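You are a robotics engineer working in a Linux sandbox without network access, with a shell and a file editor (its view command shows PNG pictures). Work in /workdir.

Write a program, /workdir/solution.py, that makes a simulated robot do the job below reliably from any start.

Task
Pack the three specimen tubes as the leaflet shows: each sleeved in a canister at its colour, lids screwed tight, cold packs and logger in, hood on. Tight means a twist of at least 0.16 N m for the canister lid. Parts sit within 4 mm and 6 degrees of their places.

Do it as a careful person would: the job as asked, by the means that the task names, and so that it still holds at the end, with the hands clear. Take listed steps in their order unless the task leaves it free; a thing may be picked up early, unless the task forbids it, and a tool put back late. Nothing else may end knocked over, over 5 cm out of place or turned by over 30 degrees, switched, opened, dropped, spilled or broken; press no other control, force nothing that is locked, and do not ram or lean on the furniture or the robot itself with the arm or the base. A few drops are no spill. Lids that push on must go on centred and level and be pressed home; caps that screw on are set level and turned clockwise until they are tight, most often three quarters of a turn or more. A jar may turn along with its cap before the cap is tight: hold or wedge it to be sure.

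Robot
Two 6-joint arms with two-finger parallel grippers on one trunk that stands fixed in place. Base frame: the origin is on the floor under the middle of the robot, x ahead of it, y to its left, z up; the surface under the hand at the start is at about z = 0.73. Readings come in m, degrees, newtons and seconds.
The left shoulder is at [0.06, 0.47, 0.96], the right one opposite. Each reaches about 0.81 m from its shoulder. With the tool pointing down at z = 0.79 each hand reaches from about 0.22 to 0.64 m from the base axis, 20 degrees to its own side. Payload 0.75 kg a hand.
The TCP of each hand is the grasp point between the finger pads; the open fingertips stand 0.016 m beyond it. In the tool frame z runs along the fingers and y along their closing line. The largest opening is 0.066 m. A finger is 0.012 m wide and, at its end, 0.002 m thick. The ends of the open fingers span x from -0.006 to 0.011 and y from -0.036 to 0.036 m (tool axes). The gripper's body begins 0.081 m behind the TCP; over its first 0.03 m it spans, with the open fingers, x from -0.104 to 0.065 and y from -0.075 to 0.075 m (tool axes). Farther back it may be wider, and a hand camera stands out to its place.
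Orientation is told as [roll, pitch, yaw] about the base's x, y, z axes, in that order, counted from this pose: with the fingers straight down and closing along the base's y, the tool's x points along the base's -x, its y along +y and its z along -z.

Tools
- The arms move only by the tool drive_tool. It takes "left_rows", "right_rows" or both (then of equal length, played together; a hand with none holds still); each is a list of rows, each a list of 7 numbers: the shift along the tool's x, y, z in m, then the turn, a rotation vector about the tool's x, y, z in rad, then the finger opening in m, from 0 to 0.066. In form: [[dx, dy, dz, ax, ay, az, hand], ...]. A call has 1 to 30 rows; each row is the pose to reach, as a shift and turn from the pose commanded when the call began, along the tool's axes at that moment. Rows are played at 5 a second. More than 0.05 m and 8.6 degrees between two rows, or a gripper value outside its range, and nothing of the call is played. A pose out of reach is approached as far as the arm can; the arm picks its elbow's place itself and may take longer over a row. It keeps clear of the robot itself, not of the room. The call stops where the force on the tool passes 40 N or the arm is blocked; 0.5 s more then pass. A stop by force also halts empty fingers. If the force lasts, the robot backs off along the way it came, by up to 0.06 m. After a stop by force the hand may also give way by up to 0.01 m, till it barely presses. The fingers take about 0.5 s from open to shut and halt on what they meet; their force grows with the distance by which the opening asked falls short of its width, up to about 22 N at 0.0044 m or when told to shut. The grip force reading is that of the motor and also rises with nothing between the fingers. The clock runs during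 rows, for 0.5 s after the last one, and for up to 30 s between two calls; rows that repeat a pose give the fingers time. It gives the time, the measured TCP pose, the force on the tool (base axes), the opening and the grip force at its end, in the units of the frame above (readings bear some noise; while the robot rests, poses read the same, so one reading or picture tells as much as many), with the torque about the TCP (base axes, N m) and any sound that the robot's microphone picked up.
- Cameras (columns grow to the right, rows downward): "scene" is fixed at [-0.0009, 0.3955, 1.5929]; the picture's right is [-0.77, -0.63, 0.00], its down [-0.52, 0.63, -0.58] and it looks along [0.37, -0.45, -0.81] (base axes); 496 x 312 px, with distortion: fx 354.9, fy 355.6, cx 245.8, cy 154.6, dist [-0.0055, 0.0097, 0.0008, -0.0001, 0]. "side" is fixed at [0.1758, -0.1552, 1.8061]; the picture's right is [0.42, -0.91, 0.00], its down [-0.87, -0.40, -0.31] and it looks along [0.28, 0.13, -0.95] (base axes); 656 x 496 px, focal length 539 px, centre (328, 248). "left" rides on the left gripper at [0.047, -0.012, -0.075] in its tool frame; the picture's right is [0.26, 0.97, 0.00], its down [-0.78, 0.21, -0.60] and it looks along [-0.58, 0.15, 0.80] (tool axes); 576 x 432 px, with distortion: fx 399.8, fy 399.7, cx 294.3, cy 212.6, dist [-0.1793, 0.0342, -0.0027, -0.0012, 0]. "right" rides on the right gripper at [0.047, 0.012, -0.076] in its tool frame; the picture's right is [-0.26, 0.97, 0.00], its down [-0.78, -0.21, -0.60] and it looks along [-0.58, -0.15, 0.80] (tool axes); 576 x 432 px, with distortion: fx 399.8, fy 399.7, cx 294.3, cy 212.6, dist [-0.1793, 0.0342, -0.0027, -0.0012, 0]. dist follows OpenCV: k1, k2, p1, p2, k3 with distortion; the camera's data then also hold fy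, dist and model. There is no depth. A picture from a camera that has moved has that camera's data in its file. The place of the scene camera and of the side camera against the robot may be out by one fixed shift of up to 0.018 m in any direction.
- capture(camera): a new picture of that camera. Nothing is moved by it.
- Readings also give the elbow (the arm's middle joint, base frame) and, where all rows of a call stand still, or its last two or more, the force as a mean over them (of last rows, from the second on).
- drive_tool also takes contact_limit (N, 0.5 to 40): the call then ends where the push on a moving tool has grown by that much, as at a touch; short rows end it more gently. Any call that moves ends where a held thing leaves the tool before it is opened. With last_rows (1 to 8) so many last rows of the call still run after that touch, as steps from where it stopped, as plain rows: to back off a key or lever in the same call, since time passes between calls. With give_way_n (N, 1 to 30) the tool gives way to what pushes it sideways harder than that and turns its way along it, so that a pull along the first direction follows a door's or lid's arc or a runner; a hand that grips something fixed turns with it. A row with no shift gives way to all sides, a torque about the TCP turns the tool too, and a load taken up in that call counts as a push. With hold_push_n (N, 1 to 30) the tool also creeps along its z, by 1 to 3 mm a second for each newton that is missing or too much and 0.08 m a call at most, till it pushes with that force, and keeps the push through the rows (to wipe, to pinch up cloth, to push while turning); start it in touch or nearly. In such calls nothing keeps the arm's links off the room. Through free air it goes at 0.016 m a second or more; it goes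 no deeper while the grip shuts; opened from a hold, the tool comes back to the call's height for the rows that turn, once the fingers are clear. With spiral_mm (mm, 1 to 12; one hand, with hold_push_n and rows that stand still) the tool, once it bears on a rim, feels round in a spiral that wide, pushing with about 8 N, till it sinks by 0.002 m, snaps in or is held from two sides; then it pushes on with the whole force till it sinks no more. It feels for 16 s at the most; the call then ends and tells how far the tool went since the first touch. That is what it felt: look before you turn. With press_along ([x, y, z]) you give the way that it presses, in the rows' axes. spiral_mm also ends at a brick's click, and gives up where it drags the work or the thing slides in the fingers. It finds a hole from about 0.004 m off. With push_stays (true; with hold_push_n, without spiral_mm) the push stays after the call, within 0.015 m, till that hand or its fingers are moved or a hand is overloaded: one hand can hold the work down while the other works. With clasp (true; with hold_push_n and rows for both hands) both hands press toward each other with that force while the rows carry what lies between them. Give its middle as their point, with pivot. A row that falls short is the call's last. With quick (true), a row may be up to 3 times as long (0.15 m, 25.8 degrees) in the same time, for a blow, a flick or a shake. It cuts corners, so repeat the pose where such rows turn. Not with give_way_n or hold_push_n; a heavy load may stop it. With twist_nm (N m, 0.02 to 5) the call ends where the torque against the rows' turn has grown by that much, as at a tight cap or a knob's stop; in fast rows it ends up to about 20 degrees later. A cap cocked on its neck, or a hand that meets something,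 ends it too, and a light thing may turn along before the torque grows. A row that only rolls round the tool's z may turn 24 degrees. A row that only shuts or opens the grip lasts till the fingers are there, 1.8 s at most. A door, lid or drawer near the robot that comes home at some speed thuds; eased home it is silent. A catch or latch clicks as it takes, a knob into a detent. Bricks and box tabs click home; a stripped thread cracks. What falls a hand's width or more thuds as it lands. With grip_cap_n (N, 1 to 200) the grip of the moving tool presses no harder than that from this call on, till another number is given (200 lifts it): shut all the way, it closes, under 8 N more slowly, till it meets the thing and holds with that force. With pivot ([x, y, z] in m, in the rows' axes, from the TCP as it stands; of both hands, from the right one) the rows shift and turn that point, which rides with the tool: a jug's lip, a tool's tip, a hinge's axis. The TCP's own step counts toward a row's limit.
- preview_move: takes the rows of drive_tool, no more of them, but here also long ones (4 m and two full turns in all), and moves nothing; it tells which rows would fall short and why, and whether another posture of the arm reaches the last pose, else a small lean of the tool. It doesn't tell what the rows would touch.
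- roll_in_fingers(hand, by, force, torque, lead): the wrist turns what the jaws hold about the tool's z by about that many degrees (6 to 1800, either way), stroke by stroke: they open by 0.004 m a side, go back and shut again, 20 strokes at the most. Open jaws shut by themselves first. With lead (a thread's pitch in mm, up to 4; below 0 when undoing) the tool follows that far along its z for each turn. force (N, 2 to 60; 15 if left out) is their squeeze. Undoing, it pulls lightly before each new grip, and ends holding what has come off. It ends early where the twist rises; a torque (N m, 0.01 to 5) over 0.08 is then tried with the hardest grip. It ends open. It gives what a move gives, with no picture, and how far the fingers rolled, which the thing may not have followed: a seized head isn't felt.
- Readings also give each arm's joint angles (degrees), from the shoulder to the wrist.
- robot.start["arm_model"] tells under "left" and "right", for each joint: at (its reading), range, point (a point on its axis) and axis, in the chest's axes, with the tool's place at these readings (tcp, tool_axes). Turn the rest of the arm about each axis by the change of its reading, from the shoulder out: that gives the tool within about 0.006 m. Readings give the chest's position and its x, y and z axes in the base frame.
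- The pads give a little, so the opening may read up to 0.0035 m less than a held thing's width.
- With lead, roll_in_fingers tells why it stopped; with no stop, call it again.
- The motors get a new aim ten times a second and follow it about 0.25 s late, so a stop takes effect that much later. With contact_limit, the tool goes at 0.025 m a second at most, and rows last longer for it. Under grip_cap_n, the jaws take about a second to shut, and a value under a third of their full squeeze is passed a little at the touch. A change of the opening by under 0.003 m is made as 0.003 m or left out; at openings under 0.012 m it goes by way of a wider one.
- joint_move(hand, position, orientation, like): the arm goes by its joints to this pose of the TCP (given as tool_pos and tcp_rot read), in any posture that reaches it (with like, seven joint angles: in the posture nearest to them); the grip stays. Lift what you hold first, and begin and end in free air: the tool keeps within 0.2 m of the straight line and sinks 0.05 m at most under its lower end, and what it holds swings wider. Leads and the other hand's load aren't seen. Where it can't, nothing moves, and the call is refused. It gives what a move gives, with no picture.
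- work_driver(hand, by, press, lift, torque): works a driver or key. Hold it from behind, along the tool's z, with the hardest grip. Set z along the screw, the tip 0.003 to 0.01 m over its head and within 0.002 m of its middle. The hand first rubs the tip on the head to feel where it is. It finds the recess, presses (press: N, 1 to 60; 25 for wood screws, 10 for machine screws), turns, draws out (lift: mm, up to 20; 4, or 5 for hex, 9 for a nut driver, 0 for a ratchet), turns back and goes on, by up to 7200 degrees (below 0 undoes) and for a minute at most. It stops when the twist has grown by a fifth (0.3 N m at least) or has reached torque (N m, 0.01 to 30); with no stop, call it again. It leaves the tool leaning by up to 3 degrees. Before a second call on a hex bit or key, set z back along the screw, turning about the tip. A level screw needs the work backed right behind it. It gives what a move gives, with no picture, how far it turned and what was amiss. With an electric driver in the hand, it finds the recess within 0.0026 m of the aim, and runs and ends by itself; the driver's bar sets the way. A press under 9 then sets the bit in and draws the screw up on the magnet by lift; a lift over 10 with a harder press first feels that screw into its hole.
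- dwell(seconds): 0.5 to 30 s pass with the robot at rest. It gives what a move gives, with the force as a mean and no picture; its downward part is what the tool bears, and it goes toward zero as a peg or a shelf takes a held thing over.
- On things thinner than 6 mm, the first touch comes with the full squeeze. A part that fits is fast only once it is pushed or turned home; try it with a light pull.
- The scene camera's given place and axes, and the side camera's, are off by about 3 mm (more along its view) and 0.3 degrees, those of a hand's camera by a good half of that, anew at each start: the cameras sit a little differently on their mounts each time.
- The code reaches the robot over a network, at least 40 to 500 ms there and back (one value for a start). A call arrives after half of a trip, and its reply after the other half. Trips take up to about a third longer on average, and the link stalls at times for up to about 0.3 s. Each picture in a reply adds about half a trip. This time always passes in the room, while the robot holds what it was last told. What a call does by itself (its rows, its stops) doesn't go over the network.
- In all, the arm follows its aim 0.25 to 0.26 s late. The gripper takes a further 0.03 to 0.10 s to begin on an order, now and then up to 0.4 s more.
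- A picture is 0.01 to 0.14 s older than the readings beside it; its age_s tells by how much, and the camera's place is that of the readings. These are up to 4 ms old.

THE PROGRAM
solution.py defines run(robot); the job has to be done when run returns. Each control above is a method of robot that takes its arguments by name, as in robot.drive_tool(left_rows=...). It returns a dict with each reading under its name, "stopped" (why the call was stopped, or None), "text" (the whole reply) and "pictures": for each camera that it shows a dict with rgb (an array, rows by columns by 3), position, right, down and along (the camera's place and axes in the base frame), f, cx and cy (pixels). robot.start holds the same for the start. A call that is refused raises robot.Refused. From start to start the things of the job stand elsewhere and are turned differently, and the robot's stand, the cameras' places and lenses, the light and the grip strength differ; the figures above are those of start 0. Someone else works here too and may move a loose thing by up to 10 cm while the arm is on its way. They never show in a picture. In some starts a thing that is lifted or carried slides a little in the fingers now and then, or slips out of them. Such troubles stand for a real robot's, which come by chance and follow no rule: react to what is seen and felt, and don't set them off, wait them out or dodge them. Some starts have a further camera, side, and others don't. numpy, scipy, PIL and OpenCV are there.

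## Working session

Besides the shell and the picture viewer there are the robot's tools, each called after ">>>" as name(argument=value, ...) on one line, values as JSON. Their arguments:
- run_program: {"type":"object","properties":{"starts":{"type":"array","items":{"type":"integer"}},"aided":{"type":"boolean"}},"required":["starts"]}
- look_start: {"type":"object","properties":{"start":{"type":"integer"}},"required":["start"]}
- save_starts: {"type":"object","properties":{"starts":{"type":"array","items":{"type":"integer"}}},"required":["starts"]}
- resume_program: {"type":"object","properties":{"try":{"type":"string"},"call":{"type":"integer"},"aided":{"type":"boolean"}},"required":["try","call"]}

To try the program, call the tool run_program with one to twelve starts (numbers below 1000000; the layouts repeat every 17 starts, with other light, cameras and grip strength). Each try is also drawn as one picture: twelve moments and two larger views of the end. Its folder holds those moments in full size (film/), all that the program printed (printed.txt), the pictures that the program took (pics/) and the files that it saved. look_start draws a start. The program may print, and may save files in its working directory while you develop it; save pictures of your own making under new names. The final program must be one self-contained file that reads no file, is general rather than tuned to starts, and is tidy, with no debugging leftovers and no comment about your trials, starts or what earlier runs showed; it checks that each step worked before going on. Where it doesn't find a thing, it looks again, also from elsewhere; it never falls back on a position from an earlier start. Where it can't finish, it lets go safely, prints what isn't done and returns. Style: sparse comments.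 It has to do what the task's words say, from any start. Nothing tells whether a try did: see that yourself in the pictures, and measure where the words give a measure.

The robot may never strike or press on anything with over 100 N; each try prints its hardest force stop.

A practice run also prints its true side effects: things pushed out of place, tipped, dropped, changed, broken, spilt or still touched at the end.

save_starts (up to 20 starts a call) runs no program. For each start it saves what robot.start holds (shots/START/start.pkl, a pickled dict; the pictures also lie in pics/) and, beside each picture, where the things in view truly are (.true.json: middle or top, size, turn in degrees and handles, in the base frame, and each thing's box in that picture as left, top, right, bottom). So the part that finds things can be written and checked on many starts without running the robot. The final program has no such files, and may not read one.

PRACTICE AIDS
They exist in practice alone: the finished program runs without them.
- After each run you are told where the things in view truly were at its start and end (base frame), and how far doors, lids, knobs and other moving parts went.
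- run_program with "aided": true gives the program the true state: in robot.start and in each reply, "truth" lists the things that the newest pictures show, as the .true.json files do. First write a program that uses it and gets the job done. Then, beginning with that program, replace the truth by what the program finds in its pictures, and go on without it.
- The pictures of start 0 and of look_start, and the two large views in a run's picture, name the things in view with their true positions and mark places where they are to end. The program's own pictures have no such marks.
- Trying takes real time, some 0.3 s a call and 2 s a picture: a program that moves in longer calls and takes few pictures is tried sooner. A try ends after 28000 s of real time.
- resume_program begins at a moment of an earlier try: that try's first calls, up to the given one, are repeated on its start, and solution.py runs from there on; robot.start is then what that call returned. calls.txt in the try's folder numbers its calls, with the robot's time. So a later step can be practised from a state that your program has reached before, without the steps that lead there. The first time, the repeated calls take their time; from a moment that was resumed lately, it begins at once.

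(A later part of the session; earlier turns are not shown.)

```bash
cd /workdir && cat src/d_arm.py
```

```text
# ---------------------------------------------------------------- one arm: its calibration and its motion

FULL_OPEN = 0.066
SAG_PER_NM = vec(0, 0.155, 0.157, 0.55, 0.3, 0.3) * DEG
FRICTION = vec(0.15, 0.2, 0.4, 0.16, 0.17, 0.18) * DEG
FRICTION_PER_NM = vec(0, 0.08, 0, 0, 0, 0) * DEG
MODEL_DOUBT = np.r_[[0.015] * 3, vec(0.5, 0.5, 1.5, 1, 0.7, 0.7, 3, 2.5, 2.5) * DEG, [0.002] * 3, [0.2 * DEG] * 3]
LINK_RADII = np.r_[[0.05] * 4, [0.045] * 7, 0.04, 0.04]


def covariance(shift, turn):
    """From spreads in mm and degrees, each one number or three."""
    return np.diag(np.r_[np.ones(3) * shift * MM, np.ones(3) * turn * DEG] ** 2)


VIEW_NOISE = covariance(0.35, 0.08)


def eased(n):
    t = np.arange(1, n + 1) / n
    return t * t * (3 - 2 * t)


class Arm:
    """Joint angles q are as read; the true tool pose is base * fk(q + bias), learnt from the hand camera."""

    def __init__(self, robot, name, world):
        self.robot, self.name = robot, name
        self.side = 1 if name == 'left' else -1
        self.shoulder = pose((0.06, 0.47 * self.side, 0.96))
        self.opening, self.part, self.hold, self.first_hold = FULL_OPEN, None, None, None
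        self.read(robot.start)
        self.command, self.adrift = self.reading, True
        self.sag, self.friction = np.zeros(6), FRICTION
        self.read_mount = inv(self.reading) @ Picture(robot.start['pictures'][name]).read
        self.given_base = inv(world) @ self.shoulder
        self.base, self.bias, self.mount = self.given_base, np.zeros(6), self.read_mount
        self.doubt, self.views = np.diag(MODEL_DOUBT ** 2), []
        self.home = ik(pose((0.2, -0.04 * self.side, 0.12), leaning(0, 0)))
        self.other = None

    def read(self, reply):
        a, flip = np.asarray(reply[self.name + '_joint angles']), -self.side
        self.q = vec(flip * a[0], a[1], a[3] - 90, flip * a[4], a[5], flip * a[6]) * DEG
        self.width = reply[self.name + '_width']
        self.force = np.asarray(reply[self.name + '_wrist_force'])
        self.moment = np.asarray(reply[self.name + '_moment'])
        self.reading = pose(reply[self.name + '_tool_pos'], from_rpy(reply[self.name + '_tcp_rot']))
        self.sharpen(self.reading, 0.04)

    def sharpen(self, reading, turn):
        """Takes the rounding out of the joint angles with the help of a tool pose."""
        T, points, axes = chain(self.q)
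        J, W = twists(axes, points, T[:3, 3]), np.linalg.inv(covariance(0.05, turn))
        miss = gap(inv(self.shoulder) @ reading, T)
        self.q = self.q + np.linalg.solve(J.T @ W @ J + np.eye(6) / (0.04 * DEG) ** 2, J.T @ W @ miss)
        if self.part and self.part.holder is self:
            self.part.T = self.tool() @ self.hold

    def tool(self, q=None):
        return self.base @ fk((self.q if q is None else q) + self.bias)

    def solve(self, T):
        """Joint angles for tool poses; nan where there are none."""
        q = ik(inv(self.base) @ T) - self.bias
        return np.where(((q > Q_LOW) & (q < Q_HIGH)).all(-1, keepdims=True), q, np.nan)

    def camera(self, q):
        """The camera's pose and how it changes with the calibration."""
        T, points, axes = chain(q + self.bias)
        T = self.base @ T @ self.mount
        at, R = T[:3, 3], T[:3, :3]
        return T, np.hstack([np.eye(6)[:, :3], twists(EYE, self.base[:3, 3], at),
                             twists(axes @ self.base[:3, :3].T, apply(self.base, points), at), np.kron(np.eye(2), R)])

    def learn(self, q, T, information, slope):
        """Adds a view whose edges put the camera near T, and fits the calibration to all views."""
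        damp = np.linalg.inv(np.eye(6) + information @ VIEW_NOISE)
        A, b = damp @ information, damp @ slope
        self.views.append((q, T, A, b, np.linalg.pinv(A + 1e-3 * np.eye(6))))
        for rounds in range(4 if len(self.views) < 10 else 1):
            hessian = np.diag(MODEL_DOUBT ** -2)
            gradient = -hessian @ np.r_[gap(self.base, self.given_base), self.bias,
                                        gap(inv(self.read_mount) @ self.mount, pose())]
            for k, (q, T, A, b, spread) in enumerate(self.views):
                expected, H = self.camera(q)
                pull = b - A @ gap(expected, T)
                fresh = rounds == 0 and k == len(self.views) - 1
                weight = 1 if fresh else 1 / (1 + pull @ spread @ pull / 40)
                hessian, gradient = hessian + weight * H.T @ A @ H, gradient + weight * H.T @ pull
            self.doubt = np.linalg.inv(hessian)
            step = self.doubt @ gradient
            self.base, self.bias = nudged(self.base, step[:6]), self.bias + step[6:12]
            self.mount = self.mount @ pose(step[12:15], rot(step[15:]))

    def links(self, q):
        """Centres of spheres of LINK_RADII along the arm."""
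        T, points, _ = chain(q + self.bias)
        elbow, wrist = points[..., 2:3, :], points[..., 3:4, :]
        t = np.linspace(0, 1, 7)[:, None]
        return apply(self.base, np.concatenate([elbow * vec(0.3, 0.5, 0.7, 0.85)[:, None], elbow + t * (wrist - elbow),
                                                wrist + vec(0.035, 0.07)[:, None] * T[..., None, :3, 2]], -2))

    def spheres(self, q, opening, hold=None, kind=None):
        """Points and radii that stand for the arm, its gripper and what it holds."""
        pts = [finger_points(opening), PALM] + ([apply(hold, kind.skin)] if kind else [])
        radii = np.concatenate([np.full(len(p), r) for p, r in zip(pts, (0, 5 * MM, 0))] + [LINK_RADII])
        return np.concatenate([apply(self.tool(q), np.vstack(pts)), self.links(q)], -2), radii

    def bodies(self, q=None, opening=None, grow=0.0):
        """The gripper and the links as bodies."""
        q = self.q if q is None else q
        links = self.links(q)
        found = [Body(gripper_shape(round(self.width if opening is None else opening, 3), grow), self.tool(q))]
        for a, b in ((self.base[:3, 3], links[4]), (links[4], links[10])):
            link = Shape([Solid(rect(90, 90), -45, norm(b - a) / MM + 45, SLATE)])
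            found.append(Body(link, pose(a, levelled(pose(), unit(b - a))[:3, :3].T)))
        return found

    def aims(self, q, ways):
        """The joint commands that bring soft, sticking joints to q, as they move the given ways."""
        torques = weight_torques(q, self.part.kind.mass if self.part else 0.0)
        return q - SAG_PER_NM * torques - self.sag + ways * (self.friction + FRICTION_PER_NM * np.abs(torques))

    def call(self, control, **options):
        try:
            reply = getattr(self.robot, control)(**options)
        except self.robot.Refused as refusal:
            raise Setback(f'{control} was refused: {refusal}') from refusal
        self.read(reply)
        self.other.read(reply)
        return reply

    def lose_track(self):
        self.command, self.adrift = self.shoulder @ fk(self.aims(self.q, 0)), True

    def regain_track(self):
        """In free air, makes the commanded pose known again; rows are counted from it."""
        if self.adrift:
            q = np.clip(self.q, Q_LOW, Q_HIGH - vec(0, 1, 0, 0, 0, 0) * DEG)
            command = self.shoulder @ fk(self.aims(q, 0))
            like = np.insert(q / DEG * vec(-self.side, 1, 1, -self.side, 1, -self.side) + (0, 0, 90, 0, 0, 0), 2, 0)
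            self.call('joint_move', hand=self.name, position=command[:3, 3].tolist(),
                      orientation=to_rpy(command[:3, :3]).tolist(), like=like.tolist())
            self.command, self.adrift = command, False

    def send(self, commands, **options):
        """Plays commanded poses (base frame); returns why they were cut short, or None."""
        while len(commands):
            local = inv(self.command) @ commands[:30]
            rows = np.c_[local[:, :3, 3], rotvec(local[:, :3, :3]), np.full(len(local), self.opening)]
            rows = rows[:1 + np.argmax(np.r_[norm(rows[1:, 3:6]) > 2.8, True])]
            reply = self.call('drive_tool', **{self.name + '_rows': rows.tolist()}, **options)
            stopped = reply['stopped'] or next((line for line in reply['text'].split('\n') if 'short by' in line), None)
            if stopped:
                self.lose_track()
                return stopped
            self.command, commands = commands[len(rows) - 1], commands[len(rows):]
        return None

    def play(self, path, free=False, slight=0.015 * DEG, **options):
        """Follows joint angles, one set to a row; in free air it learns how the joints fall short.

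        A joint's friction is made up for where it moves by more than slight in a row.
        """
        full = np.vstack([self.q, path])
        ways = np.tanh(np.diff(full, axis=0) / slight)
        ways[-1] = np.tanh((path[-1] - full[max(len(path) - 3, 0)]) / (2 * slight))
        aims = self.aims(path, ways)
        filled = [self.command]
        for command in self.shoulder @ fk(np.vstack([aims, aims[-1], self.aims(path[-1], 0)])):
            d = gap(command, filled[-1])
            n = int(max(norm(d[:3]) / 0.049, norm(d[3:]) / (8.4 * DEG))) + 1
            filled += [nudged(filled[-1], d * k / n) for k in range(1, n)] + [command]
        stopped = self.send(np.array(filled[1:]), **options)
        if free and not stopped and norm(gap(self.tool(), self.tool(path[-1])) * (1, 1, 1, 0.2, 0.2, 0.2)) > 0.02:
            self.lose_track()
            return f'the {self.name} hand is off its course'
        if free and not stopped and not self.adrift:
            error = np.clip(self.q - path[-1], -0.4 * DEG, 0.4 * DEG) * (np.abs(path[-1] - full[0]) > 0.5 * DEG)
            note('servo', self.name, (self.q - path[-1]) / DEG, ways[-1].round(), mmdeg(gap(self.tool(), self.tool(path[-1]))))  #dev
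            self.sag, self.friction = self.sag + 0.1 * error, self.friction - 0.08 * error * ways[-1]
        return stopped

    def set_fingers(self, opening, squeeze=200):
        self.opening = float(np.clip(opening, 0, FULL_OPEN))
        return self.send(np.array([self.command] * (2 if opening else 5)), grip_cap_n=squeeze)

    def swing(self, a, b, step=0.036):
        """Rows along a straight line in joint space."""
        T = fk(a + np.linspace(0, 1, 7)[:, None] * (b - a))
        length = max(norm(np.diff(T[:, :3, 3], axis=0)).max() * 6, 0.25 * np.abs(b - a).max(),
                     0.32 * 6 * norm(rotvec(T[1:, :3, :3] @ T[:-1, :3, :3].swapaxes(1, 2))).max())
        return a + eased(int(1.4 * length / step) + 2)[:, None] * (b - a)

    def line(self, A, B, step=0.012):
        """Rows along a straight line of the tool; they hold nan where it is out of reach."""
        d = gap(B, A)
        n = int(1.4 * max(norm(d[:3]), 0.32 * norm(d[3:])) / step) + 2
        return self.solve(np.array([nudged(A, d * t) for t in eased(n)]))

    def glide(self, T, step=0.012, **options):
        path = self.line(self.tool(), T, step)
        if np.isnan(path[-1]).any():
            raise Setback(f'out of the {self.name} arm\'s reach')
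        return self.play(path[~np.isnan(path).any(1)], **options)

    def trail(self, poses, step):
        """Goes through tool poses in straight lines, in one call."""
        path = np.vstack([self.line(A, B, step) for A, B in zip([self.tool()] + poses, poses)])
        if np.isnan(path).any():
            raise Setback(f'out of the {self.name} arm\'s reach')
        return self.play(path)

    def take(self, part):
        """Notes that the fingers hold a part as it now stands."""
        self.hold = inv(self.tool()) @ part.T
        self.first_hold = self.first_hold if self.part is part else self.hold
        self.part, part.holder = part, self

    def give_up(self):
        if self.part.holder is self:
            self.part.holder = None
        self.part = self.hold = None

    def miss(self, T, point):
        """How far a point that rides with the tool is from where the tool pose T would have it."""
        return apply(T, point) - apply(self.tool(), point)

    def settle(self, T, point=vec(0, 0, 0), tolerance=1.0 * MM):
        """Goes to T in free air, and again while a point that rides with the tool is not where T has it."""
        for _ in range(3):
            stopped = self.glide(T, 0.008, free=True)
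            note('settle', self.name, (self.miss(T, point) / MM).round(1))  #dev
            if stopped or norm(self.miss(T, point) * (1, 1, 0.4)) < tolerance:
                break
        return stopped
```

```bash
cd /workdir && cat src/e_see.py
```

```text
# ---------------------------------------------------------------- seeing

TABLE_HEIGHT = 0.73
ZONE = np.array([[-0.275, -0.56], [0.15, 0.52]])
LEVELS = vec(0, MAT_TOP, RACK_FLOOR, TRAY_FLOOR, TRAY_TOP) * MM
LOOSE = covariance((3, 3, 3), (6, 6, 6))
SLID = covariance((2.5, 2.5, 0.2), (0.3, 0.3, 5))


def overhead(pic, xs, ys, z):
    """Pixels and tones of a level plane."""
    uv = pic.project(grid(xs, ys, [z])).reshape(len(xs), len(ys), 2)
    return uv, tone(pic.sample(uv)).astype(np.float32)


def find_bench(pic):
    """The world's pose in the base frame, from the green mat and the tray's holes, and how well they match."""
    cell = 0.004
    xs, ys = np.arange(-0.1, 1.05, cell), np.arange(-0.9, 0.9, cell)
    uv, shade = overhead(pic, xs, ys, TABLE_HEIGHT + MAT_TOP * MM)
    green = np.clip((shade[..., 2] / 2 - 0.75 * shade[..., 1] - 0.05) / 0.06, 0, 1) * pic.within(uv)
    light = np.maximum(overhead(pic, xs, ys, TABLE_HEIGHT + TRAY_TOP * MM)[1][..., 0], 4.4)
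    cells = grid(np.arange(-75, 76), np.arange(-125, 126), [0]) * cell
    best = (-1, None)
    for yaw in np.arange(-20, 20.1, 1) * DEG:
        local = cells @ rz(yaw)
        beyond = MAT.shape.solids[0].distance(local + MAT_TOP * MM * EZ)
        tray = (np.abs(local[:, :2]) < (0.074, 0.111)).all(1)
        mat = np.where(tray, -1.0, np.where(beyond < 1e-6, 1.0, -2.0 * (beyond < 0.05)))
        face = np.min([hole.distance(local[tray] + 0.05 * EZ) for hole in tray_shape(COLOURS).holes], 0) > 0.001
        holes = np.zeros(len(cells))
        holes[tray] = face - face.mean()
        mat, holes = (t.reshape(151, 251).astype(np.float32) for t in (mat, holes))
        score = (cv2.matchTemplate(green.astype(np.float32), mat, cv2.TM_CCORR) / np.sum(mat > 0)
                 + cv2.matchTemplate(light, holes, cv2.TM_CCORR) / np.sum(holes ** 2) / 2)
        i, j = np.unravel_index(score.argmax(), score.shape)
        if score[i, j] > best[0]:
            best = (score[i, j], pose((xs[i + 75], ys[j + 125], TABLE_HEIGHT), rz(yaw)))
    return best[1], best[0]


def likeness(seen, expected):
    chroma = 0.16 + 0.3 * norm(expected[..., 1:])
    d = seen - expected
    light = d[..., 0] / np.where(d[..., 0] < 0, 0.8, 0.6)
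    return np.exp(-0.5 * (light ** 2 + (norm(d[..., 1:]) / chroma) ** 2))


def resting(kind, up):
    T = levelled(pose(), up if up[2] > -1 else unit(up + 1e-9 * EY))
    return shifted(T, kind.height(T) * EZ)


def ground(xy):
    """Height of what a part would lie on."""
    x, y = xy[..., 0] / MM, xy[..., 1] / MM
    mat = (x > MAT_X[0]) & (x < MAT_X[1]) & (y > MAT_Y[0]) & (y < MAT_Y[1])
    return np.where((np.abs(x) < 76) & (np.abs(y) < 113), TRAY_TOP, mat * MAT_TOP) * MM


class Sight:
    """What is known of the bench, and the ways to learn more from pictures."""

    def __init__(self):
        self.tray = Body(tray_shape(COLOURS), slop=0.25 * MM)
        self.fixtures = [self.tray, MAT, TABLE] + RACKS
        self.parts = []
        self.stencils = {}

    def bodies(self, pic, *extra):
        return list(dict.fromkeys(self.fixtures + self.parts + pic.screens + list(extra)))

    def look(self, arm):
        """A picture from the hand's camera, placed by the fixtures that it shows."""
        pic = Picture(arm.robot.capture(camera=arm.name)['pictures'][arm.name])
        arm.sharpen(pic.read @ inv(arm.read_mount), 0.01)
        self.place_camera(pic, arm)
        return pic

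    def place_camera(self, pic, arm):
        pic.q = arm.q
        expected, H = arm.camera(arm.q)
        doubt = H @ arm.doubt @ H.T + VIEW_NOISE
        prior = np.linalg.inv(doubt)
        others = arm.other.bodies(grow=4.0)
        own = gripper_shape(round(arm.width, 3), 2.5)

        def put(T):
            pic.T, pic.screens = T, others + [Body(own, T @ inv(arm.mount))]

        put(expected)
        spread = pic.f[0] * (np.trace(doubt[3:, 3:]) + np.trace(doubt[:3, :3]) / 0.09) ** 0.5
        wide = spread > 10
        fits = []
        for T in self.sweep(pic, min(2 * spread, 72)) if wide else [expected]:
            put(T)
            stages = [covariance(5, 0.7), covariance(2.5, 0.3), covariance(1, 0.1)] if wide else [doubt]
            for stage in stages:
                outline = Outline(pic, self.bodies(pic), self.fixtures, 7.0)
                if len(outline) < 25:
                    break
                d, A, support = align([(outline, -outline.rates(pic, pic.T[:3, 3]), pic)], prior,
                                      gap(pic.T, expected), stage)
                put(nudged(pic.T, d))
            else:
                fits.append((support.mean(), support.sum(), pic.T, A))
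        pic.support, count, T, A = max(fits, key=lambda fit: fit[0], default=(0, 0, expected, None))
        pic.sure = pic.support > 0.4 and count > (60 if wide else 15)
        put(T if pic.sure else expected)
        if pic.sure:
            arm.learn(arm.q, T, A, prior @ gap(T, expected))

    def sweep(self, pic, reach):
        """The likeliest camera poses, by sliding and rolling the fixtures' outline over the picture."""
        outline = Outline(pic, self.bodies(pic), self.fixtures, 10.0)
        if len(outline) < 25:
            return []
        shade = tone(cv2.GaussianBlur(pic.rgb.astype(np.float32), (0, 0), 2)).astype(np.float32)
        slopes = [cv2.Sobel(shade, -1, 1, 0), cv2.Sobel(shade, -1, 0, 1)]
        shifts = grid(*[np.arange(-reach, reach + 1, 3)] * 2)
        found = []
        for roll in np.arange(-4, 4.1) * min(reach / 30, 2) * DEG:
            T = pic.T @ pose(R=rz(roll))
            uv = pic.project(outline.pts, T)[:, None] + shifts
            rise = sum(np.einsum('nkc,nc->nk', pic.sample(uv, slope), unit(outline.step) * outline.normal[:, k:k + 1])
                       for k, slope in enumerate(slopes))
            score = (np.tanh(1.5 * rise) * pic.within(uv)).sum(0)
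            du, dv = shifts[score.argmax()] / pic.f
            found.append((score.max(), T @ pose(R=ry(-du) @ rx(dv))))
        return [T for _, T in sorted(found, key=lambda f: -f[0])[:3]]

    def fit(self, part, pics, doubt, rounds=2):
        """Moves a part to where its edges show; returns how well they do on all sides of it."""
        start, prior = part.T, np.linalg.inv(doubt)
        for k in range(rounds):
            outlines = [(Outline(pic, self.bodies(pic, part), [part], 4.0), pic) for pic in pics]
            terms = [(o, o.rates(pic, part.at), pic) for o, pic in outlines if len(o) > 5]
            part.seen = sum(len(term[0]) for term in terms)
            if part.seen < 12:
                return 0.0
            d, A, support = align(terms, prior, gap(part.T, start), doubt * 0.3 ** k)
            part.T, part.doubt = nudged(part.T, d), np.linalg.inv(A + prior)
        support = support * np.concatenate([np.ones(len(o)) if pic.mask is None else
                                            pic.sample(o.uv[None], pic.mask)[0] / 100 for o, _, pic in terms])
        outward = unit(np.vstack([J[:, :3] * np.sign(np.sum(J[:, :3] * (o.pts - part.at), 1))[:, None]
                                  for o, J, _ in terms])) @ part.T[:3, :3]
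        sides = np.maximum(np.c_[outward, -outward], 0) ** 4
        shares = (support @ sides + support.mean()) / (sides.sum(0) + 1)
        return float(np.exp(np.log(shares + 1e-3).mean()))

    def colour_match(self, part, pics):
        """How well the pixels that a part should cover have its colours."""
        found = []
        for pic in pics:
            uv = pic.project(apply(part.T, part.shape.corners))
            uv = uv if uv.min() > -900 else np.array([(0, 0), (pic.w, pic.h)])
            lo, hi = np.maximum(uv.min(0), 2), np.minimum(uv.max(0), (pic.w - 3, pic.h - 3))
            if (hi - lo).min() > 4:
                uv = grid(*(np.linspace(a, b, 22) for a, b in zip(lo, hi)))
                bodies = self.bodies(pic, part)
                _, colour, who = trace(bodies, pic.T[:3, 3], pic.rays(uv))
                on = who == bodies.index(part)
                found.append(likeness(tone(pic.sample(uv[None])[0]), tone(colour))[on])
        return np.concatenate(found).mean() if sum(map(len, found)) else 0.0

    def rest(self, part, pics):
        """Sets a part level on the surface under it where the pictures agree with that."""
        up = max(np.vstack([EYE, -EYE]), key=lambda axis: part.T[2, :3] @ axis)
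        if part.kind.round and abs(up[2]) < 1:
            up = unit(part.T[2, :3] * (1, 1, 0))
        T = levelled(part.T, up)
        foot = T[2, 3] - part.kind.height(T)
        under = ground(apply(T, part.kind.skin * 0.8))
        sunk = [z for z in LEVELS[2:4] if any(norm(T[:2, 3] - vec(*p) * MM) < 0.004
                                              for p in (POCKETS + SLOTS + [LOGGER_SLOT] if z > 0.02 else
                                                        TUBE_HOLES + RACK_SLOTS + [STAND]))]
        floor = sunk[0] if sunk and foot < sunk[0] + 0.01 else under.max()
        tilt = between(part.T[2, :3], up)
        if abs(foot - floor) < 4 * MM and tilt < (5 if sunk or np.ptp(under) == 0 else 2.5) * DEG:
            part.T = shifted(T, (floor - foot) * EZ)
            return self.fit(part, pics, SLID)
        propped = np.ptp(under) > 0 or clearance(apply(part.T, part.kind.skin), 0.0, RACKS + [self.tray]
                                                 + [p for p in self.parts if p is not part]) < 4 * MM
        return self.fit(part, pics, LOOSE * 0.3) * (0.9 if propped else 0.6)

    def judge(self, kind, T, pics):
        """A part fitted from a rough pose, and its merit."""
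        part = Part(kind, T)
        if self.fit(part, pics, LOOSE, 2) < 0.25:
            return 0.0, part
        edges = self.rest(part, pics)
        return edges * self.colour_match(part, pics) ** 0.5 * min(1.0, part.seen / 40), part

    def merit(self, part, pics, doubt):
        return self.fit(part, pics, doubt, 3) * self.colour_match(part, pics) ** 0.15 * min(1.0, part.seen / 40)

    def best_fit(self, part, pics, starts, doubt, favour=0.04):
        """Fits a known part from each of some poses, until one does well; the first pose is favoured."""
        found = []
        for k, T in enumerate(starts):
            part.T = T
            merit = self.merit(part, pics, doubt)
            found.append((merit + favour * (k == 0), merit, part.T, part.seen))
            if found[-1][0] > 0.76:
                break
        _, merit, part.T, part.seen = max(found, key=lambda f: f[0])
        return merit

    def follow(self, body, pics, doubt):
        """Updates the pose of something that can only have shifted a little."""
        T = body.T
        if self.fit(body, pics, doubt) < 0.4:
            body.T = T

    def gone(self, pic):
        """The loose parts whose places a picture shows without them."""
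        found = []
        for part in self.parts:
            if not part.holder and not part.placed and pic.within(pic.project(part.at), 20):
                T = part.T
                merit = self.merit(part, [pic], SLID)
                if part.seen > 50 and merit < 0.2:
                    found.append(part)
                    note('gone', part.kind.name, show(T), round(merit, 2), part.seen)  #dev
                part.T = T
        return found

    def read_labels(self, pics):
        """The colours of the labels beside the three pockets."""
        def match(labels):
            spots = [grid(LABEL_X + vec(-3, 0, 3), y + vec(-10, 0, 10), [TRAY_TOP]) * MM for _, y in POCKETS]
            return sum(np.sum(pic.within(uv) * likeness(tone(pic.sample(uv)), tone(vec(*COLOURS[name]))))
                       for name, spot in zip(labels, spots) for pic in pics for uv in [pic.project(spot[None])])
        labels = max(itertools.permutations(COLOURS), key=match)
        self.tray.shape = tray_shape(labels)
        return labels

    def judge_tilted(self, kind, T, pics):
        """As judge, but a part at the mat's edge may also lean outward."""
        found = [self.judge(kind, T, pics)]
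        top = T[:3, 3] + kind.height(T) * EZ
        for outward in (EX, -EX, EY, -EY):
            if kind is not HOOD and ground(top - 0.05 * outward) > ground(top + 0.01 * outward) == 0:
                leant = turned(shifted(T, (0.004 - ground(top)) * EZ), top, rot(np.cross(EZ, outward) * 13 * DEG))
                found += [self.judge(kind, leant @ pose(R=rz(yaw * DEG)), pics)
                          for yaw in ((0, 30, 60) if kind is CANISTER and T[2, 2] > 0.5 else (0,))]
        return max(found, key=lambda j: j[0])

    def stencil(self, kind, up):
        """Pairs of points across the edges of a resting part as seen from above, their tones and their height."""
        key = (kind.name, tuple(up))
        if key not in self.stencils:
            above = Picture(dict(rgb=np.zeros((400, 400, 3)), f=1200, cx=200, cy=200, position=EZ,
                                 right=EX, down=-EY, along=-EZ))
            part = Part(kind, resting(kind, up))
            outline = Outline(above, [part, Body(MAT.shape, pose(-MAT_TOP * MM * EZ), 0.0)], [part], 3.0)
            outline.keep(norm(outline.pts[:, :2]) < 0.06)
            outline.keep(np.linspace(0, len(outline) - 1, 24).astype(int))
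            across = outline.normal[:, None] * (1, -1) * vec(-2.5, 2.5)[:, None] * MM
            self.stencils[key] = (outline.pts[:, None, :2] + across, outline.sides, outline.inner,
                                  np.median(outline.pts[:, 2]))
        return self.stencils[key]

    def unexplained(self, pic):
        """A mask of the picture that is low on known edges and parts, and nil where something is in the way."""
        bodies = self.bodies(pic)
        uv = grid(np.arange(3, pic.h, 6), np.arange(3, pic.w, 6))[:, ::-1]
        who = trace(bodies, pic.T[:3, 3], pic.rays(uv))[2]
        worth = np.array([0 if b.slop is None else 50 if b in self.parts else 100 for b in bodies] + [100], np.uint8)
        mask = cv2.resize(worth[who].reshape(pic.h // 6, -1), (pic.w, pic.h), interpolation=cv2.INTER_NEAREST)
        for u, v in Outline(pic, bodies, self.fixtures, 4.0).uv:
            cv2.circle(mask, (round(u), round(v)), 3, 50, -1)
        return mask

    def seeds(self, kind, up, pic, box, floor):
        """Scores and rough poses at which a picture may show a part that rests this way up."""
        pts, tones, inner, height = self.stencil(kind, up)
        cell, rim = 0.002, 33
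        xs, ys = (np.arange(a - rim * cell, b + rim * cell, cell) for a, b in box.T)
        uv, shade = overhead(pic, xs, ys, floor + height)
        worth, shade = (pic.sample(uv, pic.mask) * pic.within(uv)).ravel() / 100, shade.reshape(-1, 3)
        distinct, which = np.unique(tones.reshape(-1, 3).round(1) * inner.reshape(-1, 1), axis=0, return_inverse=True)
        like = np.array([likeness(shade, t) ** 0.5 if t.any() else np.ones(len(shade)) for t in distinct], np.float32)
        which = which.reshape(-1, 2)
        cells = grid(np.arange(rim, len(xs) - rim), np.arange(rim, len(ys) - rim)) @ (len(ys), 1)
        cells = cells[pic.within(uv).ravel()[cells]]

        def scores(at, steps, picked):
            total = 0.0
            for (i, j), (a, b) in zip(steps[picked], which[picked]):
                edge = np.minimum(norm(shade[at + i] - shade[at + j]) / 0.35, 1)
                total = total + like[a, at + i] * like[b, at + j] * edge * np.minimum(worth[at + i], worth[at + j])
            return total / len(steps[picked])

        found = []
        for yaw in np.arange(0, 1 if kind.round and up[2] else 90 if kind is CANISTER and up[2] else 180, 7.5) * DEG:
            steps = np.round(pts @ rz(yaw)[:2, :2].T / cell).astype(int) @ (len(ys), 1)
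            colour = sum(like[a, cells + i] * like[b, cells + j] * worth[cells + i]
                         for (i, j), (a, b) in zip(steps[::4], which[::4]))
            best = cells[colour > 1.5]
            best = best[np.argsort(-scores(best, steps, slice(1, None, 4)))[:400]]
            score = scores(best, steps, slice(None))
            for k in np.argsort(-score)[:40]:
                xy = vec(xs[best[k] // len(ys)], ys[best[k] % len(ys)])
                if score[k] > 0.25 and abs(ground(xy) - floor) < 0.01:
                    found.append((score[k], xy, yaw, up))
        return found

    def overlaps(self, part, nest=()):
        core = apply(part.T, np.vstack([part.kind.skin * 0.6, np.zeros(3)]))
        return clearance(core, 0.0, [p for p in self.parts if p is not part and p not in nest]) < 0

    def adopt(self, judged, count, nest=()):
        found = []
        for merit, part in sorted(judged, key=lambda j: -j[0]):
            if merit > 0.38 and len(found) < count and not self.overlaps(part, nest):
                self.parts.append(part)
                found.append(part)
                part.merit = merit  #dev
        return found

    def hunt(self, kind, count, pics, ups, box=ZONE):
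        """Adds up to count parts of a kind that show in the pictures, resting one of these ways up."""
        on_tray = np.clip(box, (-0.08, -0.12), (0.08, 0.12))
        seeds = []
        for pic in pics:
            pic.mask = self.unexplained(pic)
            for up, (area, floor) in itertools.product(ups, ((box, 4 * MM), (on_tray, TRAY_TOP * MM))):
                seeds += self.seeds(kind, up, pic, area, floor)
        tried, judged = [], []
        for score, xy, yaw, up in sorted(seeds, key=lambda seed: -seed[0]):
            if len(tried) >= 3 * count + 2 * len(ups):
                break
            T = pose(np.r_[xy, ground(xy)], rz(yaw)) @ resting(kind, up)
            if any(u is up and norm(xy - at) < 0.02 for at, u in tried) or self.overlaps(Part(kind, T)):
                continue
            tried.append((xy, up))
            merit, part = self.judge_tilted(kind, T, pics)
            if merit > 0.15 and kind is not HOOD and (not up[2] or len(kind.turns) == 1):
                turned_round = self.judge(kind, nudged(part.T, math.pi * np.eye(6)[5]), pics)
                note('  flip', round(merit, 2), round(turned_round[0], 2))  #dev
                merit, part = max((merit, part), turned_round, key=lambda j: j[0])
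            judged.append((merit, part))
            note('seed', kind.name, up, round(score, 2), round(merit, 2), show(part.T))  #dev
        for pic in pics:
            pic.mask = None
        return self.adopt(judged, count)

    def hunt_at_home(self, kind, count, pics):
        places = [pose((x * MM, y * MM, RACK_FLOOR * MM + kind.half), ACROSS) for x, y in HOMES.get(kind, [])]
        judged = [self.judge(kind, T, pics) for T in places]
        note('homes', kind.name, [(round(m, 2), round(self.colour_match(p, pics), 2)) for m, p in judged])  #dev
        return self.adopt([(merit, part) for (merit, part), T in zip(judged, places)
                           if norm(part.at - T[:3, 3]) < 4 * MM and self.cap_colour(part, pics)], count)

    def hunt_below(self, lost, pics):
        """Adds a lost part again if it has dropped straight down, or into the place that it was meant for."""
        kind, found = lost.kind, []
        floor = lost.kind.height(lost.T) + MAT_TOP * MM
        starts = [pose(np.r_[lost.at[:2], z], lost.T[:3, :3]) for z in np.arange(floor, lost.at[2] + 0.006, 0.008)[:12]]
        nest = [p for p in self.parts if p.placed and p.kind is not kind]
        for T in starts + ([lost.goal.seated(lost)] if lost.goal else []):
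            part = Part(kind, T)
            merit = self.merit(part, pics, LOOSE) * self.colour_match(part, pics) ** 0.35
            holders = self.fixtures + [p for p in self.parts if not p.holder]
            if clearance(apply(part.T, kind.skin), 0.0, holders) < 3 * MM:
                found.append((merit, part))
        note('below', kind.name, [round(m, 2) for m, _ in found])  #dev
        return self.adopt(found, 1, nest)

    def cap_colour(self, part, pics):
        """Whether a tube's cap has the colour of its kind; true of other parts."""
        return part.kind not in TUBES.values() or part.kind is max(
            TUBES.values(), key=lambda kind: self.colour_match(Part(kind, part.T), pics))
```

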